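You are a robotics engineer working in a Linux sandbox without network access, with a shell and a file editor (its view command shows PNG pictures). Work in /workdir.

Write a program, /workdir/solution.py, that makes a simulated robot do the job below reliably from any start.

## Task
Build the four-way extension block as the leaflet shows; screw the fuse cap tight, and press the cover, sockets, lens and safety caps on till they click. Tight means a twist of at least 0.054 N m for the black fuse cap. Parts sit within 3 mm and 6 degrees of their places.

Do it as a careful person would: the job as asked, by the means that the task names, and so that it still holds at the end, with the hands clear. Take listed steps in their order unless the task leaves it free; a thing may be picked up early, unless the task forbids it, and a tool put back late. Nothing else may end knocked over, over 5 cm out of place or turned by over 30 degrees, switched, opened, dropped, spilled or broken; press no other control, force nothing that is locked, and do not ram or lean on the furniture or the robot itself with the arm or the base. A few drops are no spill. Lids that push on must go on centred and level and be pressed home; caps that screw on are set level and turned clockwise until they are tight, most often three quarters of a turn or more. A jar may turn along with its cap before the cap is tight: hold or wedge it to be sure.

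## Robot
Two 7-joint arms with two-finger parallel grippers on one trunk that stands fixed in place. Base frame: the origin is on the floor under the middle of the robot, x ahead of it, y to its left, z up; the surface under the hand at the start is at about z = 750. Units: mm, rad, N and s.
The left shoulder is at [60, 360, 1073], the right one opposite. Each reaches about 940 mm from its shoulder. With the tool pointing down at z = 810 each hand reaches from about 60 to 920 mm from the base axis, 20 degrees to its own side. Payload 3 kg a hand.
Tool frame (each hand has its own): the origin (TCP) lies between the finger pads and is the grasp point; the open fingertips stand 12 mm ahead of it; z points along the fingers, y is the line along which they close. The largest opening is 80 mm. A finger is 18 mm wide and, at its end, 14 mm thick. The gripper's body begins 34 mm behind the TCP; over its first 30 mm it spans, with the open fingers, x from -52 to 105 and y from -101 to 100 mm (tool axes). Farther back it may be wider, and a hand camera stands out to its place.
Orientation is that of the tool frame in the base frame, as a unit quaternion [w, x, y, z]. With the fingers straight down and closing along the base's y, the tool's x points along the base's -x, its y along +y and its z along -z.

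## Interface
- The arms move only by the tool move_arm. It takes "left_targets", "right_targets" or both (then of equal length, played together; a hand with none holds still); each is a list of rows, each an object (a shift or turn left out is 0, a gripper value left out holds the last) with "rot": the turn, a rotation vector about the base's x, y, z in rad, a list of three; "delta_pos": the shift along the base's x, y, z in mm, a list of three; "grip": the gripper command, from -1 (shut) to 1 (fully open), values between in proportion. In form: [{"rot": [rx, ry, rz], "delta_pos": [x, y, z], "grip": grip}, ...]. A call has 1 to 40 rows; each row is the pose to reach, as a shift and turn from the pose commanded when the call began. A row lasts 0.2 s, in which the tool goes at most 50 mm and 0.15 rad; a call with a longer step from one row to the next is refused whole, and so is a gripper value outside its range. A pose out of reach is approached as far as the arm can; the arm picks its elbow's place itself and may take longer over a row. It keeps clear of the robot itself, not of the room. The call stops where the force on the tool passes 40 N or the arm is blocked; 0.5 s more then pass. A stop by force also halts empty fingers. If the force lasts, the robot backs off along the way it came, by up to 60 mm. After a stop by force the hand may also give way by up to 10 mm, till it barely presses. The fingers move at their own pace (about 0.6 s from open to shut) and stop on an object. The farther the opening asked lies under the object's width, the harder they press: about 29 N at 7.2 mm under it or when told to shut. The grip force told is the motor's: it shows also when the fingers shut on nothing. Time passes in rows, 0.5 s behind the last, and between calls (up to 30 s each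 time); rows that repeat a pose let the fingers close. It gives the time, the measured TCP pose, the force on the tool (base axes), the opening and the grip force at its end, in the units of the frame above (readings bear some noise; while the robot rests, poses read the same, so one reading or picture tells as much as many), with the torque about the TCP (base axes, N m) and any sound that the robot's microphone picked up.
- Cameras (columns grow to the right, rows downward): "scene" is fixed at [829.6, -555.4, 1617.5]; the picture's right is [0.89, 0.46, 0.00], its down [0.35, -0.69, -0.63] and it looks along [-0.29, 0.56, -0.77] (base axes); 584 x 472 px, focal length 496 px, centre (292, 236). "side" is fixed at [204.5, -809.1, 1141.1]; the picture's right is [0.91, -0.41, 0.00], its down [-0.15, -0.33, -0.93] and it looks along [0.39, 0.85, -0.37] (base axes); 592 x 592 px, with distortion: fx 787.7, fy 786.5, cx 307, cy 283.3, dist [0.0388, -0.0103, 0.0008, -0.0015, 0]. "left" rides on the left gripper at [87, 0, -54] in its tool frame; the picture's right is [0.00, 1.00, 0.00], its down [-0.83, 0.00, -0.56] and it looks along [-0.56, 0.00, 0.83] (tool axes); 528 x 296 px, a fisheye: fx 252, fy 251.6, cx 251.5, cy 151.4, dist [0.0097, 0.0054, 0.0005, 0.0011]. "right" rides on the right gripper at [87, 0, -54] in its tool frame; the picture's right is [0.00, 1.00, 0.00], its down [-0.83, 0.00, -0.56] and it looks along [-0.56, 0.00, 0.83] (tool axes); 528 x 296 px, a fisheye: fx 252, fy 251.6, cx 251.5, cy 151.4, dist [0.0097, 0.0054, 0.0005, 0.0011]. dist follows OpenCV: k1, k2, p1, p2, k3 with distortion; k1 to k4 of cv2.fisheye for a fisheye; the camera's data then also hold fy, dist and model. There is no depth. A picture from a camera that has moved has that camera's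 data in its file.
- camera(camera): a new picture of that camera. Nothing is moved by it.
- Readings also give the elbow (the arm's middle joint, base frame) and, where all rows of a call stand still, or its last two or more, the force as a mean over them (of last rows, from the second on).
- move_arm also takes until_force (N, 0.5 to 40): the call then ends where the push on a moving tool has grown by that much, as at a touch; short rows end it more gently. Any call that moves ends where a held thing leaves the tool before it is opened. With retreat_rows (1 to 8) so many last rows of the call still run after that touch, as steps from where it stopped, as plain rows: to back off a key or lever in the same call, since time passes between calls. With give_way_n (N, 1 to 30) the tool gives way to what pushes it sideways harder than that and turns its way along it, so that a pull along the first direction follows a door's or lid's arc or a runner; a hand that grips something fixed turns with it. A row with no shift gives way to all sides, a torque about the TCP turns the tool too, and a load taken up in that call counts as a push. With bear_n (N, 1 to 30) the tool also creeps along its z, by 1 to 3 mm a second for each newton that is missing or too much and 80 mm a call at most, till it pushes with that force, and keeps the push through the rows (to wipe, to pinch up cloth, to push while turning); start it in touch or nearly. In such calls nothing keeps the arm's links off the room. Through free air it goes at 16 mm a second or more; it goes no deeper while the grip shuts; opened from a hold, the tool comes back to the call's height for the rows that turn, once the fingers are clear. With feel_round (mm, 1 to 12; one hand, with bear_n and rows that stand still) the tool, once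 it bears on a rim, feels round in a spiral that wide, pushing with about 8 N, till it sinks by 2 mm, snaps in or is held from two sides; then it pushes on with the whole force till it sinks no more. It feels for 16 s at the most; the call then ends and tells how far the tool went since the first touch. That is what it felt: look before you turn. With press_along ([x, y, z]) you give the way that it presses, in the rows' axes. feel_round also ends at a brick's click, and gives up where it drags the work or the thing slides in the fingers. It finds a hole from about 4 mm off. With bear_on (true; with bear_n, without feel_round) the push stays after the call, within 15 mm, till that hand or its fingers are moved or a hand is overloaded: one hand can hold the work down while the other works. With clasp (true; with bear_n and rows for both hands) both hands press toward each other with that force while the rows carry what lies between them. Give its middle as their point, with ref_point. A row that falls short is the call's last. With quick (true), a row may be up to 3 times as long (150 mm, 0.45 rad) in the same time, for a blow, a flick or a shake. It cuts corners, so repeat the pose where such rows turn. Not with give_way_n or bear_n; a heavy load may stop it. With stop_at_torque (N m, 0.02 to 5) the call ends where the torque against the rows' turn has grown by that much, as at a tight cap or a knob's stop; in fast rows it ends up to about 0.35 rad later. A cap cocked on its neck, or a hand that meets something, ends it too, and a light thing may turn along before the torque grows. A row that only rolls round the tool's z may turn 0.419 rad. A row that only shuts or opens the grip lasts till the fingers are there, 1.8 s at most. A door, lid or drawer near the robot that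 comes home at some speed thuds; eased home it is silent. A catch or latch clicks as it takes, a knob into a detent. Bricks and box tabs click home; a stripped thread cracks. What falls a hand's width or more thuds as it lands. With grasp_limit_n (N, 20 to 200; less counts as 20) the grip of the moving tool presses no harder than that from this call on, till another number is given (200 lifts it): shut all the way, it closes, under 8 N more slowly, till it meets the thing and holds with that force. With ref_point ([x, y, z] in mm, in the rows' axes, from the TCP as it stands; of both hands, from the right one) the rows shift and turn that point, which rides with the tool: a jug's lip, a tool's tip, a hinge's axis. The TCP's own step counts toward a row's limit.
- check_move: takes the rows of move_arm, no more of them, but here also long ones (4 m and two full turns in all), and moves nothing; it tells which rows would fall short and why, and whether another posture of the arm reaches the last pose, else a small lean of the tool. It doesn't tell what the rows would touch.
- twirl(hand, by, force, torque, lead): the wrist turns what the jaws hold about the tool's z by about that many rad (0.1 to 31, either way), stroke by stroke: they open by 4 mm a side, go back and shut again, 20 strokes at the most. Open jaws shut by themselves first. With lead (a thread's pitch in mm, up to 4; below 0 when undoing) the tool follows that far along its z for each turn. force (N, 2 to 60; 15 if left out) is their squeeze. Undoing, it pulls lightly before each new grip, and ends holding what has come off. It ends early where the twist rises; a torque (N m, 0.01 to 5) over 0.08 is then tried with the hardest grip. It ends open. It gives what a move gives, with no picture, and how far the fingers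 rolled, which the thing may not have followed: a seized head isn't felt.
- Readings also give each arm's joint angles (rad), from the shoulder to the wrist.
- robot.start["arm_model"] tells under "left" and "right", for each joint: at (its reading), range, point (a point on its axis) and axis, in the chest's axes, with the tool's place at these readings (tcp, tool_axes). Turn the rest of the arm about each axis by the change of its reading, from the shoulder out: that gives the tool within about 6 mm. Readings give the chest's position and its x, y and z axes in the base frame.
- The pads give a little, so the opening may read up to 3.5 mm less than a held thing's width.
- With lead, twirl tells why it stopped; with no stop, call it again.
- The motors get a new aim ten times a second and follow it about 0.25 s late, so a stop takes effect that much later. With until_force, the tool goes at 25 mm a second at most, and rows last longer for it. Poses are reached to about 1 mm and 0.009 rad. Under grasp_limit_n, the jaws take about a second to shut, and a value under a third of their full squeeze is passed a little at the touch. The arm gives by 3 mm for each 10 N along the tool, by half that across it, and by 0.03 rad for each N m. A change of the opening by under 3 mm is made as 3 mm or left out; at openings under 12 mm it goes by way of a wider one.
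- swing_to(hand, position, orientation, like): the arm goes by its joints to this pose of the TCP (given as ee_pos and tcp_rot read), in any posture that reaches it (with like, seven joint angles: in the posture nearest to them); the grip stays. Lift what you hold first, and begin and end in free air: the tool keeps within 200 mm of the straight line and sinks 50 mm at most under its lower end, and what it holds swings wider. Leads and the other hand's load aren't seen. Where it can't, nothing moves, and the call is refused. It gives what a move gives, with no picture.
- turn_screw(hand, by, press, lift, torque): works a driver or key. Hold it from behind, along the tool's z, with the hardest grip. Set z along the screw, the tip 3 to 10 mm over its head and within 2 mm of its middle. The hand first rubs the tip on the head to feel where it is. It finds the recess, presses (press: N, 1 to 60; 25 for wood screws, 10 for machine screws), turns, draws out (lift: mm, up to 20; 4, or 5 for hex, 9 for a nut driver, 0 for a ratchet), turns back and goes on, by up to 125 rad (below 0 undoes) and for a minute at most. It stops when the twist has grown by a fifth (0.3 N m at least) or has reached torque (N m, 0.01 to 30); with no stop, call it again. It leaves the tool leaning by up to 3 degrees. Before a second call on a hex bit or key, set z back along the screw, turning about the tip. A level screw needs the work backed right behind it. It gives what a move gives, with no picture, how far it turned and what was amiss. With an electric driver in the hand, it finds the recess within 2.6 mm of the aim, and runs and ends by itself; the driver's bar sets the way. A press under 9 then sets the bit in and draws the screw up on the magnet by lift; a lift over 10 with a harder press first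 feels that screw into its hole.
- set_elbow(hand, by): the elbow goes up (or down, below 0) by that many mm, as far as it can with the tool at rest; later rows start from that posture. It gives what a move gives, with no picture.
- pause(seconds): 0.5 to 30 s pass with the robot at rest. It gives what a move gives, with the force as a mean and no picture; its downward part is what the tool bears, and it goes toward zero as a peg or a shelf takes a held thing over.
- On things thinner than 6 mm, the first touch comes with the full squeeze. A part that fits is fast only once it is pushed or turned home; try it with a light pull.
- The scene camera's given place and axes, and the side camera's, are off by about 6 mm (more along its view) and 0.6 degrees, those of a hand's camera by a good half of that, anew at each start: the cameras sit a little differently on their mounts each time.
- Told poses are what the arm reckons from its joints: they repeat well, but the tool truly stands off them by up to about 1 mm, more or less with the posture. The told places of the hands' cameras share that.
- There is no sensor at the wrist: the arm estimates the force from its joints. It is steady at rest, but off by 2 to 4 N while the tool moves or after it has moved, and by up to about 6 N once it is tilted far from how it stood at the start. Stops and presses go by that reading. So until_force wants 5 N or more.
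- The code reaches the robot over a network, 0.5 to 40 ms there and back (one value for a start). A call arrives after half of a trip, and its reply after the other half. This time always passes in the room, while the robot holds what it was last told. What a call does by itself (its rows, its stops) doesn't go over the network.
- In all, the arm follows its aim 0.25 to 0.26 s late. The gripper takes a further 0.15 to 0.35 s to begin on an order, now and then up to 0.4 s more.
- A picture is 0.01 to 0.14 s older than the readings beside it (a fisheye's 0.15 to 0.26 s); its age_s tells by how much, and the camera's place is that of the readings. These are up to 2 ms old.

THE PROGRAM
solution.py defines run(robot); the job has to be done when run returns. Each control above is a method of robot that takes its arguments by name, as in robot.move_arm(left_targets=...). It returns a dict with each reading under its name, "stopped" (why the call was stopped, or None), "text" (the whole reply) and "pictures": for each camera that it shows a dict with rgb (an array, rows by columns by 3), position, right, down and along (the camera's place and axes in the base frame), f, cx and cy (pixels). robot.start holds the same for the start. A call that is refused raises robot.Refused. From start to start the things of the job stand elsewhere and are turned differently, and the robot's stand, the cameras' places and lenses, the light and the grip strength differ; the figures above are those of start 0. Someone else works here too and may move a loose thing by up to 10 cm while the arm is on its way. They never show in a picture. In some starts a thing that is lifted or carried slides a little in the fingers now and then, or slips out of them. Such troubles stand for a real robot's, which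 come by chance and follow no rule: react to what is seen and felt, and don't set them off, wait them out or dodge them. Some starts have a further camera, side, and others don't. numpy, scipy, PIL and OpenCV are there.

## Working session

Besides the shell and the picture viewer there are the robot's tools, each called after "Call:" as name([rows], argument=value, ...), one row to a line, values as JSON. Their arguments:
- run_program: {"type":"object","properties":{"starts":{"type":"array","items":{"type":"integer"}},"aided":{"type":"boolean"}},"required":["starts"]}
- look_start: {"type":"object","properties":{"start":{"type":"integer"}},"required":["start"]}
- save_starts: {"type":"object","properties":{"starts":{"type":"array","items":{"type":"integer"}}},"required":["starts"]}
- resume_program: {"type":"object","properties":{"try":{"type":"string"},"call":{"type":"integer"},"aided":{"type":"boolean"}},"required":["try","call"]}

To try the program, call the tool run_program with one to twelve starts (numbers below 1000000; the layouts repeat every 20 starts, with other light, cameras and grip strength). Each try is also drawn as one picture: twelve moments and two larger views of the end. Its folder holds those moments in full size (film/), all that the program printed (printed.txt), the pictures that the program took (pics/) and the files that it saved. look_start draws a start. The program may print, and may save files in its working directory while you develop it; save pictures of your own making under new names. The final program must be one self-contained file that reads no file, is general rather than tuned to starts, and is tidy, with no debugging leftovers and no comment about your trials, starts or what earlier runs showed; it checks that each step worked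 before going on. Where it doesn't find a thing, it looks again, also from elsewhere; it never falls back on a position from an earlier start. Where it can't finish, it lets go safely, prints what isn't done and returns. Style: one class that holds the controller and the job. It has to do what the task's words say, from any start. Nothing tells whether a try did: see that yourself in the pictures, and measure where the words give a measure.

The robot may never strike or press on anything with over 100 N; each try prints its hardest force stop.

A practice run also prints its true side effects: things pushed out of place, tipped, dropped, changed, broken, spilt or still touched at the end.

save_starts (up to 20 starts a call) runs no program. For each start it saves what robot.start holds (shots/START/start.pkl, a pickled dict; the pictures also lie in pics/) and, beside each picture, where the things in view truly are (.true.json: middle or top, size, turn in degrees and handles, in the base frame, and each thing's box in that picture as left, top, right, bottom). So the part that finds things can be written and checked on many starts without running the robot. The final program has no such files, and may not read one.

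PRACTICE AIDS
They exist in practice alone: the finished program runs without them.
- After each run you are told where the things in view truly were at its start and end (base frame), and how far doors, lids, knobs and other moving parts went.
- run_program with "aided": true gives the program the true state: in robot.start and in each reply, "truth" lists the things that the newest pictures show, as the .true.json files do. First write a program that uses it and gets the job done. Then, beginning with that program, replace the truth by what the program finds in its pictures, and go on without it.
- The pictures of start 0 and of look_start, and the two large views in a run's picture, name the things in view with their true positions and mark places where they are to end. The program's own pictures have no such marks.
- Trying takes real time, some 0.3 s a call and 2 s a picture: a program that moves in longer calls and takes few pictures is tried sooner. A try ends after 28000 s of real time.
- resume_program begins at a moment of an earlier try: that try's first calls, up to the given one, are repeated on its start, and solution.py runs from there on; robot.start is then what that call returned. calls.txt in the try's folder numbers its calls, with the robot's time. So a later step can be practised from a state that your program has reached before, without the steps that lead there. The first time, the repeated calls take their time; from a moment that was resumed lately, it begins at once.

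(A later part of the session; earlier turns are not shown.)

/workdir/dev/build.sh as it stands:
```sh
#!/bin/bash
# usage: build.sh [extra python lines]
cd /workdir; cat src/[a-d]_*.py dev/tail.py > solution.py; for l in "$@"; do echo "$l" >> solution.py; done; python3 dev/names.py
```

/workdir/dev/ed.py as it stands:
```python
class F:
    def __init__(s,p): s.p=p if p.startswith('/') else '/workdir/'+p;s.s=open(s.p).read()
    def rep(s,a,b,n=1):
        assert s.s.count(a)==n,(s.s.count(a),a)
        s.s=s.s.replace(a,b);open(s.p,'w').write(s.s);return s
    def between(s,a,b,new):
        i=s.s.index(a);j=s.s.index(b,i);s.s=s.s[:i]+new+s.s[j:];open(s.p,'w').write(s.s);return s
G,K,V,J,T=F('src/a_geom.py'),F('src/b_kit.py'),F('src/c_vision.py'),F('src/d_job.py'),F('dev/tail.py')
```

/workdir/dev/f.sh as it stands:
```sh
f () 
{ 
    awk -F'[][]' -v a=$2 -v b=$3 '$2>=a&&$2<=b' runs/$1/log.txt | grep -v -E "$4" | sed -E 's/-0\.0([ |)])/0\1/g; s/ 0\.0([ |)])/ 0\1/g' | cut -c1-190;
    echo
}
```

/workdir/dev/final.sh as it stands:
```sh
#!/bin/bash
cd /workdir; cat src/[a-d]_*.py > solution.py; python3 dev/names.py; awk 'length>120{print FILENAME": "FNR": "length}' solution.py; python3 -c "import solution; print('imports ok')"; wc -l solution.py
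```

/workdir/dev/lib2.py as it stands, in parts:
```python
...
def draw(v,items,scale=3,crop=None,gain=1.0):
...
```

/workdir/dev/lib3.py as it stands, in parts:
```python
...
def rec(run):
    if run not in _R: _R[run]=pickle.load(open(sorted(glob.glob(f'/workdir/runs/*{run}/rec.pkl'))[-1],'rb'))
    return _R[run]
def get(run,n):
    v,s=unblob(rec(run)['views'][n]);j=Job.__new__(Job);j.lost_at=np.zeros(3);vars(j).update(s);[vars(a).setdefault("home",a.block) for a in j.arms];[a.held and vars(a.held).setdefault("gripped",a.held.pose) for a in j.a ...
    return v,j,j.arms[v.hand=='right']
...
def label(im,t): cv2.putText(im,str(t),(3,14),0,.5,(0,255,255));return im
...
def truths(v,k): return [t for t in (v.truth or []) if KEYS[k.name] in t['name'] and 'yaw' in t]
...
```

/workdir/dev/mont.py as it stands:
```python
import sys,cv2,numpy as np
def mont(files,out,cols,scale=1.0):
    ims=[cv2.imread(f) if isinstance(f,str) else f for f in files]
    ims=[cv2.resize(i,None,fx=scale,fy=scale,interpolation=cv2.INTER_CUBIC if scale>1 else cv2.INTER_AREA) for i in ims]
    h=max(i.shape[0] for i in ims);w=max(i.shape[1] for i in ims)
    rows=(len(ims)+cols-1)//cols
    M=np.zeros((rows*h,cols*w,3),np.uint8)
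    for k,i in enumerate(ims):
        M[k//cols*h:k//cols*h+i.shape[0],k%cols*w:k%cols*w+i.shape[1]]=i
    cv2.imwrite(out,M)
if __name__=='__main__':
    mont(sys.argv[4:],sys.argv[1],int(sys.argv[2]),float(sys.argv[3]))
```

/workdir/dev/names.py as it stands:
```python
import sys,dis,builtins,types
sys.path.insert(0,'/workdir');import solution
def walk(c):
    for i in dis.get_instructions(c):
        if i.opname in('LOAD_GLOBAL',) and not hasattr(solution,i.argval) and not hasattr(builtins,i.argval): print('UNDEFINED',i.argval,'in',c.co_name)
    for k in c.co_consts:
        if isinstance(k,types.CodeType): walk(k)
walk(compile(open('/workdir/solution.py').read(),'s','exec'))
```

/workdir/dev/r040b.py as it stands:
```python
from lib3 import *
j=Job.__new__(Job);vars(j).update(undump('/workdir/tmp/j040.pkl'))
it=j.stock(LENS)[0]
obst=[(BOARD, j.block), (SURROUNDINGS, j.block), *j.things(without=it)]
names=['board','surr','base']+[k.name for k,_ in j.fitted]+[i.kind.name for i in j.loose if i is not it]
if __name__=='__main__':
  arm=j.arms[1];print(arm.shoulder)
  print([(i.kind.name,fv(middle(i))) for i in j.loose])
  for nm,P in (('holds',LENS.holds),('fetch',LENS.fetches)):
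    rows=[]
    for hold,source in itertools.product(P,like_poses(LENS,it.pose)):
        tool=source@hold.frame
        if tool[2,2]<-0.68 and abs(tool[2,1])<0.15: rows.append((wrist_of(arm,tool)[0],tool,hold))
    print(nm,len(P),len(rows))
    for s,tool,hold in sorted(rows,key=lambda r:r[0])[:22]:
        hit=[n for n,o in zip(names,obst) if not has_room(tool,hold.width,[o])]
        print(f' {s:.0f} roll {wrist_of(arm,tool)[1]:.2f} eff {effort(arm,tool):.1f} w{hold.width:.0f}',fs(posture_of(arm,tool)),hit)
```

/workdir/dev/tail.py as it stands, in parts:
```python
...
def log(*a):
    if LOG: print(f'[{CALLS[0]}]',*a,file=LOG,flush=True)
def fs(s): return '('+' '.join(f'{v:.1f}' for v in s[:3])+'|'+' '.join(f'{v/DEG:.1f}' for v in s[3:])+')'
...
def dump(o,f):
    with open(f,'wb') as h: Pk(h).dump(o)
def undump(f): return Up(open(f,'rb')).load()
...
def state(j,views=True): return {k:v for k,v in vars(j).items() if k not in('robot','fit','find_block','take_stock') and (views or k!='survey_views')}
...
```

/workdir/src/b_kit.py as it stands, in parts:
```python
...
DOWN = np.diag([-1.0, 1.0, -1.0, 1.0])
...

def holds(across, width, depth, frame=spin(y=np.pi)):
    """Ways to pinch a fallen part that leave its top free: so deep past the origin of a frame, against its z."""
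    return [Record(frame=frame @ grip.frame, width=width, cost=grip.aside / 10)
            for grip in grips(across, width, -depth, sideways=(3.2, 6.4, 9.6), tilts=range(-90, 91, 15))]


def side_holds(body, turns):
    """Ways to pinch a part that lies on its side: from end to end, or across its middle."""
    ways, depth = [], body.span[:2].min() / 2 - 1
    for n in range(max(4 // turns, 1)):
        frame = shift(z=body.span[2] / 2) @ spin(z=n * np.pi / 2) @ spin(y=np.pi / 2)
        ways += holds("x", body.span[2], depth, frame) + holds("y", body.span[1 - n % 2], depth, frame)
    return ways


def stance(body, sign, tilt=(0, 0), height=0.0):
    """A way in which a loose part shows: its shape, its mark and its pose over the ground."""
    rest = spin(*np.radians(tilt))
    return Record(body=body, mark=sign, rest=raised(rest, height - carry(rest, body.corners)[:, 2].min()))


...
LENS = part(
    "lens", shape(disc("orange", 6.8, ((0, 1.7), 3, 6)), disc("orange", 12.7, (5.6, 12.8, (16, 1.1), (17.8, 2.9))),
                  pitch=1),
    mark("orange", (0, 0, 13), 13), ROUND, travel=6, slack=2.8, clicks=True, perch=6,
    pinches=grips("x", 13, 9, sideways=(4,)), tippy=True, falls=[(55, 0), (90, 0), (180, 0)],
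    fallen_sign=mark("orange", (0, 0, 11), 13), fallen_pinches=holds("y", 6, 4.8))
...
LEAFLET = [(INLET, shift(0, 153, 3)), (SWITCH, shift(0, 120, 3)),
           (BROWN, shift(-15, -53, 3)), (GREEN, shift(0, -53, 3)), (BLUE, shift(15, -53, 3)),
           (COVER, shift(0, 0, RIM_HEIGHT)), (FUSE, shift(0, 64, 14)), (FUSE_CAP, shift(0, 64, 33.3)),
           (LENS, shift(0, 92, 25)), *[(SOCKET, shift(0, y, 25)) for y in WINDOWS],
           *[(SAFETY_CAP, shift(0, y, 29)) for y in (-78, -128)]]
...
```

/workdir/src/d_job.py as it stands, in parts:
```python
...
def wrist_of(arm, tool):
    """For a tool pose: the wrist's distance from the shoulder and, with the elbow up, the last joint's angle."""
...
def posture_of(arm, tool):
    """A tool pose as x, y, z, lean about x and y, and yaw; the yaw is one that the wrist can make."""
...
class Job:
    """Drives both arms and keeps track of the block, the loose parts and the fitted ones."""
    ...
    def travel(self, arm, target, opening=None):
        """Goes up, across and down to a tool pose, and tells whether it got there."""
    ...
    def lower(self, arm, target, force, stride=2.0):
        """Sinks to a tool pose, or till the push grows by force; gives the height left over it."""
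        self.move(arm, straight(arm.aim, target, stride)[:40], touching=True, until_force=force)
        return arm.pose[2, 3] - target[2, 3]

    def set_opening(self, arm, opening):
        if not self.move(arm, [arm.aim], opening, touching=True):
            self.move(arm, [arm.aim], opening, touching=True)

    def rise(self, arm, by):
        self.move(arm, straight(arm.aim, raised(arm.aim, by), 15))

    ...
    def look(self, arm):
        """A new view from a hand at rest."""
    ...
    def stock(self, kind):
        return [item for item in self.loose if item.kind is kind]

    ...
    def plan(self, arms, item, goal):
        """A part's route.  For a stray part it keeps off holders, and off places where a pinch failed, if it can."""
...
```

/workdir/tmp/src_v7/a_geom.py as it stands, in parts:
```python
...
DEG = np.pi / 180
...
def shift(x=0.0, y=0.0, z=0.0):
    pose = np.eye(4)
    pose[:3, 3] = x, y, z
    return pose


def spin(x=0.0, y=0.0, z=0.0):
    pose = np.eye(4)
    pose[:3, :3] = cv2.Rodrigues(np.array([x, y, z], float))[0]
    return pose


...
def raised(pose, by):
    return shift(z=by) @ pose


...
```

View /workdir/tmp/m.png

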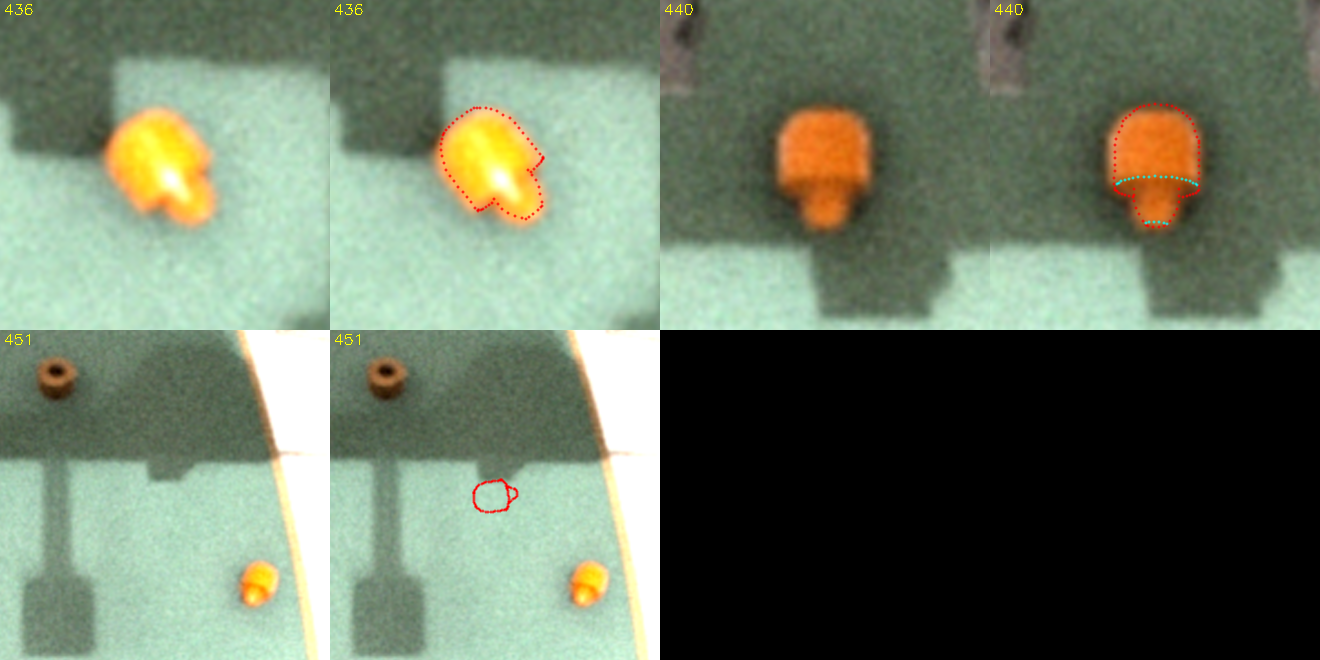

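```bash
cd /workdir; for f in runs/0*/log.txt; do awk -v f=$f '/=====/{k=$3" "$4} /prod\/lower/{print substr(f,6,13),k,substr($0,1,130)}' $f; done | head -20; echo; for f in runs/0*/log.txt; do awk -v f=$f '/=====/{k=$3" "$4} / pinch (left|right) /{p=$0} /pinch\/lower.*touch/{print substr(f,6,13),k,substr(p,1,90),substr($0,20,70)}' $f; done | head -30
```

```text
007_start2/lo lens 8 [322]    prod/lower r t593 (582.2 88.9 820.8) F (-2.1 2.0 0.8) op 0.0 touch 
007_start2/lo socket 9 [387]    prod/lower r t714 (580.8 17.5 821.6) F (-0.1 2.4 0.2) op 0.0 touch 
007_start2/lo socket 10 [440]    prod/lower r t810 (580.8 -31.3 821.3) F (-1.5 0.6 1.4) op 0.0 touch 
007_start2/lo socket 11 [493]    prod/lower r t907 (580.8 -81.2 820.6) F (-0.6 1.0 1.1) op 0.0 touch 
010_start40/l socket 9 [479]    prod/lower r t903 (581.6 -78.5 814.4) F (-2.3 1.3 2.7) op 0.0 touch 
013_start68/l lens 8 [449]    prod/lower l t744 (728.0 241.5 818.2) F (-0.8 0.3 1.7) op 0.0 E242 touch 
013_start70/l lens 8 [373]    prod/lower r t606 (581.1 40.9 818.5) F (0.6 -0.8 4.0) op 0.0 E-173 touch 
013_start75/l lens 8 [376]    prod/lower r t609 (631.2 41.2 817.9) F (1.3 -1.0 0.5) op 0.0 E-168 touch 
016_start77/l socket 11 [466]    prod/lower r t717 (579.1 -79.1 815.0) F (-0.6 1.8 3.1) op 0.0 E-209 touch 
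016_start80/l socket 9 [399]    prod/lower r t632 (581.3 -79.2 817.6) F (0.2 -0.3 2.9) op 0.0 E-238 touch 
016_start83/l cover 5 [281]    prod/lower r t401 (723.8 -56.4 807.3) F (-0.5 1.0 4.3) op 0.0 E-181 touch 
016_start83/l cover 5 [286]    prod/lower r t411 (721.3 74.8 811.3) F (-3.2 0.1 4.1) op 0.0 E-152 touch 
016_start83/l cover 5 [291]    prod/lower r t422 (724.7 -156.8 802.9) F (-2.5 -0.5 3.0) op 0.0 E-193 touch 
018_start41/l socket 10 [588]    prod/lower r t970 (629.4 71.3 817.4) F (-2.0 1.0 -1.4) op 0.0 E-154 touch 
018_start50/l socket 9 [509]    prod/lower r t824 (579.7 -178.4 814.6) F (-0.6 -0.5 2.8) op 0.0 E-251 touch 
024_start108/ cover 5 [407]    prod/lower l t702 (723.3 92.1 807.5) F (-1.3 2.2 1.2) op 0.0 E201 touch 
024_start108/ cover 5 [412]    prod/lower l t712 (726.7 223.4 809.7) F (1.6 2.0 2.1) op 0.0 E246 touch 
024_start108/ cover 5 [417]    prod/lower l t724 (721.3 -8.4 808.5) F (-0.8 2.2 1.6) op 0.0 E189 touch 

015_start46/l  [117]  pinch left final cost 0.7 w26 s0.63 (745.6 275.3 790.7|0.0 -0.0 -89.8) -> (630.1 12 r l t190 (746.4 276.0 797.2) F (0.2 -0.3 0.1) op 35.0 E308 touch 
015_start46/l  [162]  pinch left final cost 0.7 w26 s0.67 (745.2 275.5 790.7|0.0 0.0 -89.8) -> (630.1 120 r l t278 (745.7 275.7 797.2) F (0.0 0.4 0.0) op 35.0 E307 touch 
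015_start46/l  [207]  pinch left final cost 0.7 w26 s0.65 (745.2 275.4 790.6|0.0 -0.0 -89.7) -> (630.1 12 r l t364 (746.4 275.3 797.5) F (-0.6 0.7 -0.3) op 34.8 E314 touch 
017_start85/l safety cap [676]  pinch right final cost 0.4 w11.5 s0.15 (442.2 -334.4 777.1|0.0 0.0 -2.7) -> (579.8  r r t1043 (441.8 -334.1 781.9) F (0.2 2.0 2.2) op 20.0 E-306 touch 
018_start83/l switch 1 [202]  pinch left RESCUE cost 20.7 w20 s0.51 (757.1 374.6 778.4|0.0 0.0 44.3) -> (496.8 -3 r l t351 (756.3 374.4 789.4) F (-0.7 2.2 -0.5) op 29.5 E306 touch 
019_start44/l socket 11 [598]  pinch right final cost 0.6 w48 s0.79 (505.1 -189.9 782.1|-0.0 -0.0 90.1) -> (580.7  r r t1013 (505.4 -189.8 784.5) F (-1.6 -0.1 0.5) op 57.0 E-272 touch 
021_start47/l lens 8 [578]  pinch right RESCUE cost 21.0 w6 s0.44 (755.6 -373.8 774.9|-0.0 0.0 77.3) -> (480.0  r r t930 (756.4 -374.4 788.4) F (-0.3 -0.3 -0.8) op 15.6 E-340 touch 
021_start47/l lens 8 [641]  pinch right RESCUE cost 21.0 w6 s0.39 (755.6 -374.1 774.9|-0.0 0.0 78.6) -> (480.0  r r t1029 (756.2 -374.4 788.1) F (0.0 0.2 -0.2) op 14.8 E-339 touch 
021_start47/l lens 8 [704]  pinch right RESCUE cost 21.0 w6 s0.43 (755.9 -374.0 774.9|-0.0 0.0 79.7) -> (480.0  r r t1125 (756.1 -374.5 788.1) F (-1.0 1.2 -0.2) op 15.6 E-341 touch 
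021_start47/l lens 8 [766]  pinch right RESCUE cost 21.0 w6 s0.45 (755.9 -374.0 774.8|-0.0 0.0 79.2) -> (480.0  r r t1219 (756.4 -374.3 788.5) F (0.0 -0.3 -0.7) op 15.2 E-338 touch 
021_start47/l lens 8 [828]  pinch right RESCUE cost 21.0 w6 s0.29 (762.5 -345.2 774.9|-0.0 0.0 75.4) -> (480.0  r r t1318 (763.4 -345.3 788.2) F (0.7 0.1 -0.2) op 15.2 E-332 touch 
021_start47/l lens 8 [888]  pinch right RESCUE cost 21.0 w6 s0.42 (755.5 -374.1 774.9|-0.0 0.0 77.5) -> (480.0  r r t1409 (756.2 -374.6 788.3) F (0.6 -0.2 -1.4) op 14.4 E-339 touch 
021_start47/l lens 8 [949]  pinch right RESCUE cost 21.0 w6 s0.43 (755.5 -374.3 774.8|-0.0 0.0 78.6) -> (480.0  r r t1498 (755.7 -374.5 788.5) F (1.1 0.0 -1.0) op 14.8 E-339 touch 
021_start47/l lens 8 [1011]  pinch right RESCUE cost 21.0 w6 s0.40 (755.9 -374.2 774.9|-0.0 0.0 80.0) -> (480.0 er r t1592 (755.9 -374.0 788.3) F (0.1 -0.3 0.0) op 15.2 E-337 touch 
021_start47/l lens 8 [1074]  pinch right RESCUE cost 21.0 w6 s0.43 (755.9 -373.9 774.8|-0.0 0.0 78.6) -> (480.0 er r t1685 (756.6 -374.2 788.1) F (0.8 0.0 -0.2) op 14.8 E-340 touch 
021_start47/l lens 8 [1135]  pinch right RESCUE cost 21.0 w6 s0.41 (755.6 -374.1 774.9|-0.0 0.0 77.7) -> (480.0 er r t1778 (755.8 -374.7 788.3) F (0.2 1.1 -1.6) op 15.2 E-340 touch 
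021_start47/l lens 8 [1196]  pinch right RESCUE cost 21.0 w6 s0.42 (755.8 -374.0 774.9|-0.0 0.0 78.3) -> (480.0 er r t1869 (756.4 -374.6 788.2) F (0.0 0.0 -1.0) op 15.2 E-356 touch 
024_start108/ cover 5 [665]  pinch left final cost 1.6 w13 s0.23 (730.4 178.7 794.4|-0.0 -11.5 -0.1) -> (729.8 1 r l t1350 (730.1 178.6 807.5) F (0.3 1.2 0.6) op 21.6 E224 touch 
027_start109/ safety cap [754]  pinch right final cost 2.2 w24 s0.62 (540.2 -94.3 787.1|33.2 24.0 -54.2) -> (580.1  r r t1418 (540.7 -94.0 797.1) F (-1.6 -0.5 3.2) op 33.0 E-242 touch 
033_start143/ brown rail [188]  pinch left RESCUE cost 20.9 w3 s0.73 (689.5 219.8 781.4|-17.5 -4.5 93.1) -> (477.0  r l t325 (690.0 219.6 790.7) F (-0.7 0.0 0.0) op 11.9 E267 touch 
033_start143/ brown rail [248]  pinch left RESCUE cost 20.9 w3 s0.72 (689.8 219.9 781.1|-17.4 -4.3 93.1) -> (477.0  r l t458 (690.3 219.5 790.4) F (0.7 -0.7 -0.8) op 12.1 E267 touch 
033_start143/ brown rail [308]  pinch left RESCUE cost 20.6 w3 s0.70 (689.7 219.6 779.3|-2.6 -3.3 93.5) -> (480.0 - r l t589 (690.4 219.7 790.0) F (-0.2 0.1 0.3) op 11.4 E231 touch 
033_start143/ brown rail [468]  pinch left RESCUE cost 20.9 w3 s0.70 (689.6 219.9 781.2|-17.6 -5.0 93.0) -> (477.0  r l t974 (690.2 219.3 790.6) F (-0.4 -0.3 0.8) op 12.3 E269 touch 
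033_start148/ lens 8 [503]  pinch right RESCUE cost 21.0 w6 s0.37 (703.7 -214.5 775.2|0.0 0.0 -57.9) -> (480.0  r r t896 (704.0 -214.5 787.1) F (-0.6 2.1 -0.2) op 14.9 E-240 touch 
034_start148/ lens 8 [492]  pinch right RESCUE cost 21.0 w6 s0.31 (700.3 -224.7 775.1|-0.0 0.0 76.0) -> (480.0  r r t869 (700.2 -224.4 787.3) F (-0.2 1.4 -1.1) op 15.5 E-270 touch 
034_start148/ lens 8 [554]  pinch right RESCUE cost 21.0 w6 s0.32 (700.5 -224.6 775.1|-0.0 0.0 76.5) -> (480.0  r r t1003 (700.5 -225.1 787.3) F (-0.3 1.5 0.3) op 15.5 E-257 touch 
034_start148/ lens 8 [617]  pinch right RESCUE cost 21.0 w6 s0.33 (700.4 -224.3 775.1|-0.0 0.0 75.6) -> (480.0  r r t1132 (701.6 -224.3 787.1) F (-0.9 1.5 -0.1) op 14.9 E-270 touch 
034_start148/ lens 8 [679]  pinch right RESCUE cost 21.0 w6 s0.32 (700.6 -224.6 775.1|-0.0 0.0 76.8) -> (480.0  r r t1268 (700.4 -224.8 787.4) F (0.2 1.0 -0.1) op 15.2 E-273 touch 
034_start148/ lens 8 [741]  pinch right RESCUE cost 21.0 w6 s0.32 (700.3 -224.6 775.1|-0.0 0.0 75.7) -> (480.0  r r t1419 (700.6 -224.8 787.2) F (0.0 1.5 -0.9) op 14.9 E-273 touch 
034_start148/ lens 8 [802]  pinch right RESCUE cost 21.0 w6 s0.30 (700.5 -224.4 775.0|-0.0 0.0 75.6) -> (480.0  r r t1567 (700.6 -224.7 787.2) F (-1.0 2.2 -0.6) op 14.9 E-273 touch 
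```

```bash
cd /workdir; cat > tmp/exp.py <<'EOF'
def EXPERIMENT(j):
    arm=j.arms[1]
    for tilt in (0,15,30,45):
        tool=shift(654.5,-60,762.9+12*np.cos(tilt*DEG)+9.5*np.sin(tilt*DEG))@spin(z=12*DEG)@spin(y=-tilt*DEG)@spin(z=np.pi)@DOWN
        tool=shift(130,-240)@tool
        j.travel(arm,raised(tool,6),21)
        log('TILT',tilt,'left',round(j.lower(arm,raised(tool,-8),5,0.5)-8,1))
        j.rise(arm,25)
    tool=shift(897.5,-191.0,779.0)@spin(z=12*DEG)@spin(y=-30*DEG)@spin(z=np.pi)@DOWN
    j.travel(arm,raised(tool,22),22)
    j.lower(arm,raised(tool,3),7,4)
    log('LENS left',round(j.lower(arm,raised(tool,-8),5,0.5)-8,1))
    j.look(arm)
    j.set_opening(arm,0)
    j.look(arm)
    j.rise(arm,25)
    j.look(arm)
EOF
dev/build.sh "RESUME=('/workdir/runs/040_start2008/rec.pkl',382)" "$(cat tmp/exp.py)"
```

```text
(no output)
```

Call:
resume_program(try="040_start2008", call=382, aided=true)

```text
start 2008: the program ran to its end; ended at 764 s after 47 calls; force stops 0; side effects: none; picture: runs/042_start2008/film.png
truly, at the start (base frame, mm): black mains inlet middle [836.0, 585.0, 773.0], turned -138.0 degrees; brown contact rail middle [675.0, 455.0, 778.0], turned -90.0 degrees; green contact rail middle [725.0, 455.0, 778.0], turned -90.0 degrees; blue contact rail middle [775.0, 455.0, 778.0], turned -90.0 degrees; red push switch middle [845.0, 425.0, 779.0], turned -90.0 degrees; cartridge fuse middle [845.0, 370.0, 778.0], turned -90.0 degrees; white extension block cover middle [840.0, 150.0, 769.0], turned -90.0 degrees; black fuse cap middle [850.0, -70.0, 770.0], turned -90.0 degrees; orange pilot lens middle [850.0, -125.0, 777.0], turned -90.0 degrees; grey socket insert middle [596.0, -8.0, 759.0], turned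 -101.0 degrees; grey socket insert middle [685.0, -155.0, 769.0], turned -90.0 degrees; grey socket insert middle [767.0, -80.0, 769.0], turned -90.0 degrees; grey socket insert middle [767.0, -155.0, 769.0], turned -90.0 degrees; yellow safety cap middle [584.0, -230.0, 762.0], turned -152.0 degrees; yellow safety cap middle [767.0, -230.0, 776.0], turned -90.0 degrees; grey trousers middle [594.0, -793.0, 764.0], its own corners (two of the hem, then the upper outer ends) [[372.0, -1060.0, 752.0], [568.0, -1222.0, 756.0], [804.0, -852.0, 756.0], [932.0, -576.0, 756.0]], the middle of its top edge [884.0, -745.0, 752.0], 54% lying open
truly, at the end (base frame, mm): green contact rail middle [730.0, 97.0, 775.0], turned -90.0 degrees; blue contact rail middle [745.0, 96.0, 775.0], turned -90.0 degrees; red push switch middle [731.0, 269.0, 782.0], turned 90.0 degrees; white extension block cover middle [730.0, 150.0, 786.0], turned -90.0 degrees; black fuse cap middle [730.0, 214.0, 804.0], turned 135.0 degrees; orange pilot lens middle [932.0, -231.0, 769.0], turned 151.0 degrees; grey socket insert middle [596.0, -8.0, 759.0], turned -101.0 degrees; grey socket insert middle [685.0, -155.0, 769.0], turned -90.0 degrees; grey socket insert middle [767.0, -80.0, 769.0], turned -90.0 degrees; grey socket insert middle [767.0, -155.0, 769.0], turned -90.0 degrees; yellow safety cap middle [584.0, -230.0, 762.0], turned -152.0 degrees; yellow safety cap middle [767.0, -230.0, 776.0], turned -90.0 degrees; iron cord middle [999.0, -487.0, 755.0]; extension block work board middle [790.0, 150.0, 763.0], turned -90.0 degrees; spray bottle middle [965.0, -568.0, 801.0], turned 131.0 degrees; extension block leaflet middle [1080.0, 150.0, 883.0], turned -90.0 degrees
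```

```bash
cd /workdir; source dev/f.sh; f 042_start2008 383 720 "~|spot [^l]" | head -40; cd dev; cat > x1.py <<'EOF'
from lib3 import *
ims=[]
for n in sorted(rec('042_start2008')['views']):
    v,j,arm=get('042_start2008',n)
    print(n,[t['centre'] for t in truths(v,LENS)])
    ims.append(label(draw(v,[],1.0,gain=float(v.gain[1])*1.4),n))
mont(ims,'/workdir/tmp/m.png',3)
EOF
python3 x1.py
```

```text
[390]    lower r t698 (784.7 -300.5 774.2) F (-0.2 1.1 1.8) op 21.1 E-331 touch 
[390] TILT 0 left -0.7
[395]    lower r t706 (784.2 -300.0 776.1) F (0.9 2.6 2.2) op 21.1 E-340 touch 
[395] TILT 15 left -0.8
[400]    lower r t715 (784.2 -300.1 777.2) F (-0.9 2.8 1.0) op 21.1 E-368 touch 
[400] TILT 30 left -0.8
[410]    lower r t736 (784.3 -300.0 777.0) F (0.9 1.9 2.6) op 21.1 E-284 touch 
[410] TILT 45 left -1.1
[420]    lower r t755 (898.1 -191.4 782.9) F (-0.1 1.1 2.5) op 21.1 E-298  
[421]    lower r t759 (897.7 -191.7 777.2) F (-0.1 1.2 3.0) op 21.1 E-299 touch 
[421] LENS left -1.8
[424]    set_opening r t761 (897.7 -191.8 777.1) F (0.3 1.2 2.3) op 0 E-299  
[429] END cpu 3

423 [[932.0, -231.0, 769.0]]
426 [[932.0, -231.0, 769.0]]
429 [[932.0, -231.0, 769.0]]
```

View /workdir/tmp/m.png

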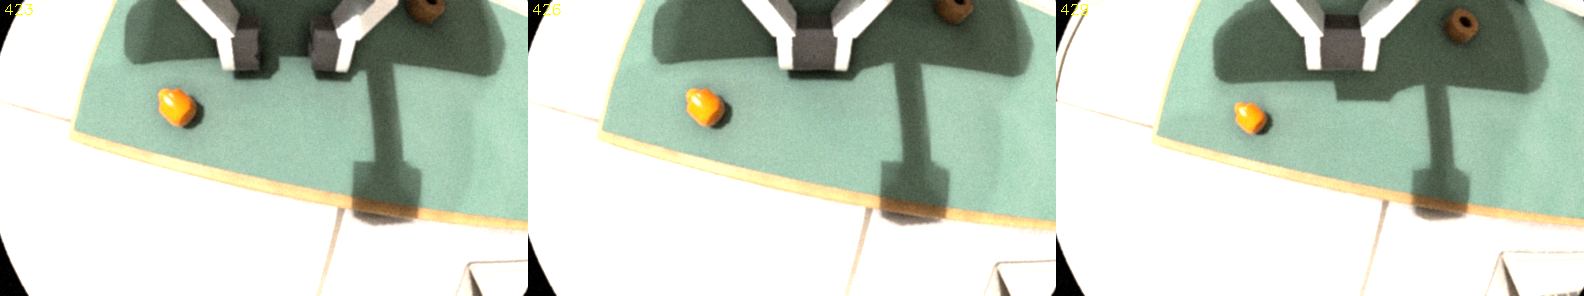

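```bash
cd /workdir/dev; cat > r041.py <<'EOF'
from lib3 import *
for n in sorted(rec('041_start2008')['views'])[::-1]:
    v,j,_=get('041_start2008',n)
    if j.stock(LENS): break
dump(state(j,False),'/workdir/tmp/j041.pkl')
EOF
python3 r041.py; sed 's/j040/j041/' r040b.py > r041b.py; python3 r041b.py | sed -n '26,60p'; grep -h "out of reach" ../runs/0[23]*/log.txt | cut -c1-250 | head
```

```text
fetch 364 1372
 711 roll 1.22 eff inf w18 (921.7 -225.6 776.2|-22.2 -39.2 -29.5) ['board', 'surr', 'socket']
 711 roll -1.93 eff inf w18 (921.7 -225.6 776.2|-22.2 -39.2 150.5) ['board']
 711 roll -1.92 eff inf w18 (920.9 -225.2 772.0|-22.2 -39.2 150.5) ['board']
 711 roll 1.22 eff inf w18 (920.9 -225.2 772.0|-22.2 -39.2 -29.5) ['board', 'surr', 'socket']
 711 roll -1.93 eff inf w18 (922.3 -226.0 776.2|-22.2 -39.2 150.5) ['board']
 711 roll 1.21 eff inf w18 (922.3 -226.0 776.2|-22.2 -39.2 -29.5) ['board', 'surr', 'socket']
 712 roll 1.21 eff inf w18 (923.4 -226.6 778.8|-22.2 -39.2 -29.5) ['board', 'surr', 'socket']
 712 roll -1.94 eff inf w18 (923.4 -226.6 778.8|-22.2 -39.2 150.5) []
 712 roll 1.20 eff inf w18 (923.6 -226.7 779.1|-22.2 -39.2 -29.5) ['board', 'surr', 'socket']
 712 roll -1.94 eff inf w18 (923.6 -226.7 779.1|-22.2 -39.2 150.5) []
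 712 roll 1.21 eff inf w18 (922.6 -226.1 774.1|-22.2 -39.2 -29.5) ['board', 'surr', 'socket']
 712 roll -1.93 eff inf w18 (922.6 -226.1 774.1|-22.2 -39.2 150.5) ['board']
 712 roll 1.20 eff inf w18 (923.4 -226.6 775.6|-22.2 -39.2 -29.5) ['board', 'surr', 'socket']
 712 roll -1.94 eff inf w18 (923.4 -226.6 775.6|-22.2 -39.2 150.5) ['board']
 713 roll 1.20 eff inf w18 (923.1 -226.4 773.1|-22.2 -39.2 -29.5) ['board', 'surr', 'socket']
 713 roll -1.94 eff inf w18 (923.1 -226.4 773.1|-22.2 -39.2 150.5) ['board']
 713 roll 1.20 eff inf w18 (924.4 -227.1 777.0|-22.2 -39.2 -29.5) ['board', 'surr', 'socket']
 713 roll -1.94 eff inf w18 (924.4 -227.1 777.0|-22.2 -39.2 150.5) ['board']
 713 roll -1.94 eff inf w18 (923.4 -226.5 773.6|-22.2 -39.2 150.5) ['board']
 713 roll 1.20 eff inf w18 (923.4 -226.5 773.6|-22.2 -39.2 -29.5) ['board', 'surr', 'socket']
 713 roll 1.19 eff inf w18 (925.9 -228.0 781.1|-22.2 -39.2 -29.5) ['board', 'surr', 'socket']
 713 roll -1.95 eff inf w18 (925.9 -228.0 781.1|-22.2 -39.2 150.5) []
```

```bash
cd /workdir/dev; cat > e_.py <<'EOF'
from ed import *
K.between('def side_holds(','def stance(','''def side_holds(body, turns):
    """Ways to pinch a part that lies on its side: from end to end or across its middle, at need a little askew."""
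    ways, depth = [], body.span[:2].min() / 2 - 1
    for n, skew in itertools.product(range(max(4 // turns, 1)), (0, -15, 15)):
        frame = shift(z=body.span[2] / 2) @ spin(z=n * np.pi / 2) @ spin(y=np.pi / 2) @ spin(z=skew * DEG)
        for across, width in (("x", body.span[2]), ("y", body.span[1 - n % 2])):
            ways += holds(across, width, depth, frame, cost=abs(skew) / 4)
    return ways


''')
K.rep("def holds(across, width, depth, frame=spin(y=np.pi)):","def holds(across, width, depth, frame=spin(y=np.pi), cost=0.0):")
K.rep("width=width, cost=grip.aside / 10)","width=width, cost=cost + grip.aside / 10)")
EOF
python3 e_.py; cat > x2.py <<'EOF'
from lib3 import *
for f in ('j040','j041'):
    j=Job.__new__(Job);vars(j).update(undump(f'/workdir/tmp/{f}.pkl'))
    t0=time.time();w=j.plan(j.arms,j.stock(LENS)[0],LEAFLET[8][1]);print(w.cost,time.time()-t0,w.arm and (w.grip.width,fs(posture_of(w.arm,w.source@w.grip.frame)),wrist_of(w.arm,w.source@w.grip.frame)))
EOF
python3 x2.py; cd ..; dev/build.sh "RESUME=('/workdir/runs/040_start2008/rec.pkl',382)" "STOP=9" "LIMIT=700"
```

```text
31.72006369037097 9.099204063415527 (np.float64(12.7), '(897.9 -191.1 779.0|6.3 -29.3 192.2)', (np.float64(693.4333105917109), np.float64(-3.1655668638795653)))
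36.533420944475246 5.742427587509155 (np.float64(17.8), '(932.0 -231.4 779.1|-11.3 -43.6 165.5)', (np.float64(708.3648374422805), np.float64(-2.261534688354426)))
```

Call:
resume_program(try="040_start2008", call=382, aided=true)

```text
start 2008: the program ran to its end; ended at 1055 s after 183 calls; force stops 0; side effects: none; picture: runs/043_start2008/film.png
truly, at the start (base frame, mm): black mains inlet middle [836.0, 585.0, 773.0], turned -138.0 degrees; brown contact rail middle [675.0, 455.0, 778.0], turned -90.0 degrees; green contact rail middle [725.0, 455.0, 778.0], turned -90.0 degrees; blue contact rail middle [775.0, 455.0, 778.0], turned -90.0 degrees; red push switch middle [845.0, 425.0, 779.0], turned -90.0 degrees; cartridge fuse middle [845.0, 370.0, 778.0], turned -90.0 degrees; white extension block cover middle [840.0, 150.0, 769.0], turned -90.0 degrees; black fuse cap middle [850.0, -70.0, 770.0], turned -90.0 degrees; orange pilot lens middle [850.0, -125.0, 777.0], turned -90.0 degrees; grey socket insert middle [596.0, -8.0, 759.0], turned -101.0 degrees; grey socket insert middle [685.0, -155.0, 769.0], turned -90.0 degrees; grey socket insert middle [767.0, -80.0, 769.0], turned -90.0 degrees; grey socket insert middle [767.0, -155.0, 769.0], turned -90.0 degrees; yellow safety cap middle [584.0, -230.0, 762.0], turned -152.0 degrees; yellow safety cap middle [767.0, -230.0, 776.0], turned -90.0 degrees; grey trousers middle [594.0, -793.0, 764.0], its own corners (two of the hem, then the upper outer ends) [[372.0, -1060.0, 752.0], [568.0, -1222.0, 756.0], [804.0, -852.0, 756.0], [932.0, -576.0, 756.0]], the middle of its top edge [884.0, -745.0, 752.0], 54% lying open
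truly, at the end (base frame, mm): brown contact rail middle [715.0, 97.0, 775.0], turned -90.0 degrees; green contact rail middle [730.0, 96.0, 775.0], turned -90.0 degrees; blue contact rail middle [745.0, 96.0, 775.0], turned -90.0 degrees; red push switch middle [731.0, 269.0, 782.0], turned 90.0 degrees; white extension block cover middle [730.0, 150.0, 786.0], turned -90.0 degrees; black fuse cap middle [730.0, 214.0, 804.0], turned 135.0 degrees; orange pilot lens middle [730.0, 242.0, 796.0], turned -161.0 degrees; grey socket insert middle [596.0, -8.0, 759.0], turned -101.0 degrees; grey socket insert middle [685.0, -155.0, 769.0], turned -90.0 degrees; grey socket insert middle [767.0, -80.0, 769.0], turned -90.0 degrees; grey socket insert middle [767.0, -155.0, 769.0], turned -90.0 degrees; yellow safety cap middle [584.0, -230.0, 762.0], turned -152.0 degrees; yellow safety cap middle [767.0, -230.0, 776.0], turned -90.0 degrees
truly, parts that move: top left built-in cupboard drawer slides from 0 (shut) to 353 (open) mm: 0 at the start, 0 to 0 on the way, 0 at the end; iron heat dial turns from 0 (shut) to 240 (open) degrees: 0 at the start, 0 to 0 on the way, 0 at the end
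Stopped: DEV STOP. Not fitted: socket, socket, socket, socket, safety cap, safety cap.
```

```bash
cd /workdir; source dev/f.sh; f 043_start2008 440 720 "~|spot [^l]" | head -60; dev/final.sh; cp solution.py tmp/final_v3.py; cp -r src tmp/src_v8; ls runs | sed 's/.*start//' | sort -n | uniq | tr '\n' ' '
```

```text
[443]    pinch/lower r t818 (897.7 -191.3 779.5) F (0.5 2.0 1.1) op 21.4 E-282  
[444]    grasp/set_opening r t820 (897.2 -192.1 779.3) F (0.5 2.0 1.4) op 0 E-282  
[445]    grasp/set_opening r t821 (897.2 -192.1 779.3) F (0.4 1.9 1.2) op 21.1 E-282  
[446]  PINCH FAILED
[446]  TAKE FAILED 0.30
[469]  EXAMINE True lens tilt 90 (932.0 -231.4 769.2) T-err(0.0 -0.4 0.2) yaw -0 Ttilt 90
[469] spot lens 0.56 (927.7 -239.1 769.2|29.1 110.8 110.8)
[474]  confirm True 0.39 0.39 (927.9 -239.0 769.2|27.4 111.9 111.9)
[477]  settle 0.40>0.39 (928.1 -239.3 769.2|26.3 112.7 112.7)
[477]  settle 0.33>0.33 (928.0 -239.2 769.2|28.0 111.5 111.5)
[477]  pinch right RELAY cost 36.5 w17.8 s0.42 (932.2 -231.3 779.0|-10.3 -43.8 166.8) -> (654.5 -90.0 779.1|-10.3 -43.8 166.8) T-err(0.2 -0.3 0.2) yaw -5 Ttilt 90
[480]    pinch/lower r t906 (932.3 -231.3 778.7) F (0.1 0.7 2.2) op 26.4 E-298  
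[481]    grasp/set_opening r t907 (932.3 -231.4 778.6) F (0.2 0.6 2.3) op 16.7 E-298  
[487]  held 0.45>0.45 0.45>0.45 (0.1 0.2 0|0 0 0.0) T-err(-0.2 0.1 -0.3) yaw -6 Ttilt 85
[487]  block 0.55>0.61 (729.5 148.5 762.7|0.0 0 -0.3) T-err(-0.5 -1.5 1.1) yaw -0 Ttilt 0
[488]    set_down/lower r t918 (653.3 -91.2 777.9) F (0.6 2.5 3.6) op 16.7 E-87 touch 
[489]    set_down/release r t919 (653.3 -91.3 777.9) F (0.7 2.7 3.4) T [-0.14, 0.39, -0.23] op 16.7 E-87  
[490]    release/set_opening r t920 (653.4 -91.3 777.9) F (0.8 2.4 3.0) T [-0.14, 0.39, -0.22] op 24.8 E-87  
[516]  EXAMINE True lens tilt 90 (653.2 -90.2 769.2) T-err(0.2 -0.2 1.2) yaw 0 Ttilt 90
[516] spot lens 0.78 (648.8 -97.9 769.2|29.3 110.6 110.6)
[521]  confirm True 0.43 0.46 (658.0 -80.1 769.2|88.7 -18.0 -18.0)
[524]  settle 0.36>0.41 (659.3 -80.5 769.3|87.8 -23.5 -23.5)
[524]  settle 0.35>0.36 (649.0 -98.0 768.9|29.9 110.2 110.2)
[524]  pinch right RESCUE cost 20.9 w6 s0.32 (646.6 -102.1 775.3|0 0 59.6) -> (480.0 -66.4 975.3|90.0 0 90.0) T-err(0.5 -0.3 0.9) yaw -5 Ttilt 90
[527]    pinch/lower r t999 (645.7 -101.7 775.0) F (0.7 2.3 1.8) op 15.2 E-214  
[528]    grasp/set_opening r t1000 (645.8 -101.7 775.0) F (0.7 2.5 1.8) op 5.3 E-214  
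[529]  handover w13 cost 0.6 (480.0 -60.0 1001.0|0.0 0 -75.0)
[537]    convey/hand_over l t1017 (480.5 -60.5 1029.0) F (-1.3 -1.6 1.7) op 27.3 E240  
[540]    hand_over/lower l t1020 (480.0 -61.5 1002.1) F (-0.8 -0.4 1.7) op 27.3 E230  
[541]    grasp/set_opening l t1021 (479.8 -61.7 1002.4) F (-2.1 -0.3 0.9) op 11.8 E230  
[542]    hand_over/set_opening r t1022 (480.6 -66.7 975.2) F (2.8 3.4 3.4) op 13.6 E-300  
[543]    convey/hand_over r t1024 (480.3 -146.8 975.1) F (3.4 2.8 3.2) op 13.6 E-326  
[551]  held 0.20>0.23 0.20>0.21 (0.3 0.1 0|0 0 0) T-err(-0.9 0.9 2.2) yaw -4 Ttilt 3
[551]  block 0.54>0.54 (730.1 149.6 762.7|0.0 0 0) T-err(0.1 -0.4 1.1) yaw 0 Ttilt 0
[555]  held 0.12>0.13 0.12>0.12 (0.7 0 0|0.0 0 0.0) T-err(-1.0 0.8 1.6) yaw -4 Ttilt 3
[555]  block 0.51>0.59 (730.0 149.5 762.7|0 0 -0.1) T-err(0.0 -0.5 1.0) yaw -0 Ttilt 0
[555]  seat (730.6 240.6 808.5)
[556]    mount/insert l t1040 (730.6 241.1 817.4) F (-0.9 -0.1 -1.2) T [0.19, 0.11, 0.16] op 11.8 E239  
[557]    insert/lower l t1042 (730.4 241.6 810.8) F (-3.0 1.3 2.6) T [0.02, -0.1, 0.26] op 11.8 E239 touch 
[558]    press/lower l t1046 (730.5 241.3 807.7) F (-1.4 0.6 4.3) T [0.17, 0.1, 0.23] op 11.8 E240 touch ['heard: snap']
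[559]    mount/release l t1047 (730.5 241.3 807.7) F (-1.1 2.2 2.8) T [0.15, -0.03, 0.24] op 11.8 E239  
[560]    release/set_opening l t1048 (730.4 241.2 807.7) F (-0.6 0 -0.5) T [0.17, 0.03, 0.24] op 19.8 E240  
[563]  block 0.57>0.58 (730.0 149.6 762.7|0 0 -0.2) T-err(0.0 -0.4 1.1) yaw -0 Ttilt 0
[563]  inspect 0.29>0.33 (0.2 -0.2 0|0.0 0 0) misfit 0.2 T-err(0.2 0 0.8) yaw -4 Ttilt 0
[565] END cpu 130

imports ok
1535 solution.py
0 2 20 23 24 25 28 31 40 41 43 44 45 46 47 48 49 50 51 52 54 56 61 62 64 65 66 67 68 70 71 73 75 76 77 78 79 80 81 82 83 85 88 89 92 94 100 101 102 103 104 105 106 107 108 109 113 114 116 117 118 119 120 121 122 123 124 126 128 129 130 131 132 135 136 137 140 141 143 145 147 148 153 154 156 157 158 159 160 162 164 166 167 168 169 170 171 172 174 175 1003 1005 1007 1008 1013 1014 1016 1017 1018 1019 2001 2003 2005 2008 2013 2016 2017 2018 2019 2020 2027 2034 
```

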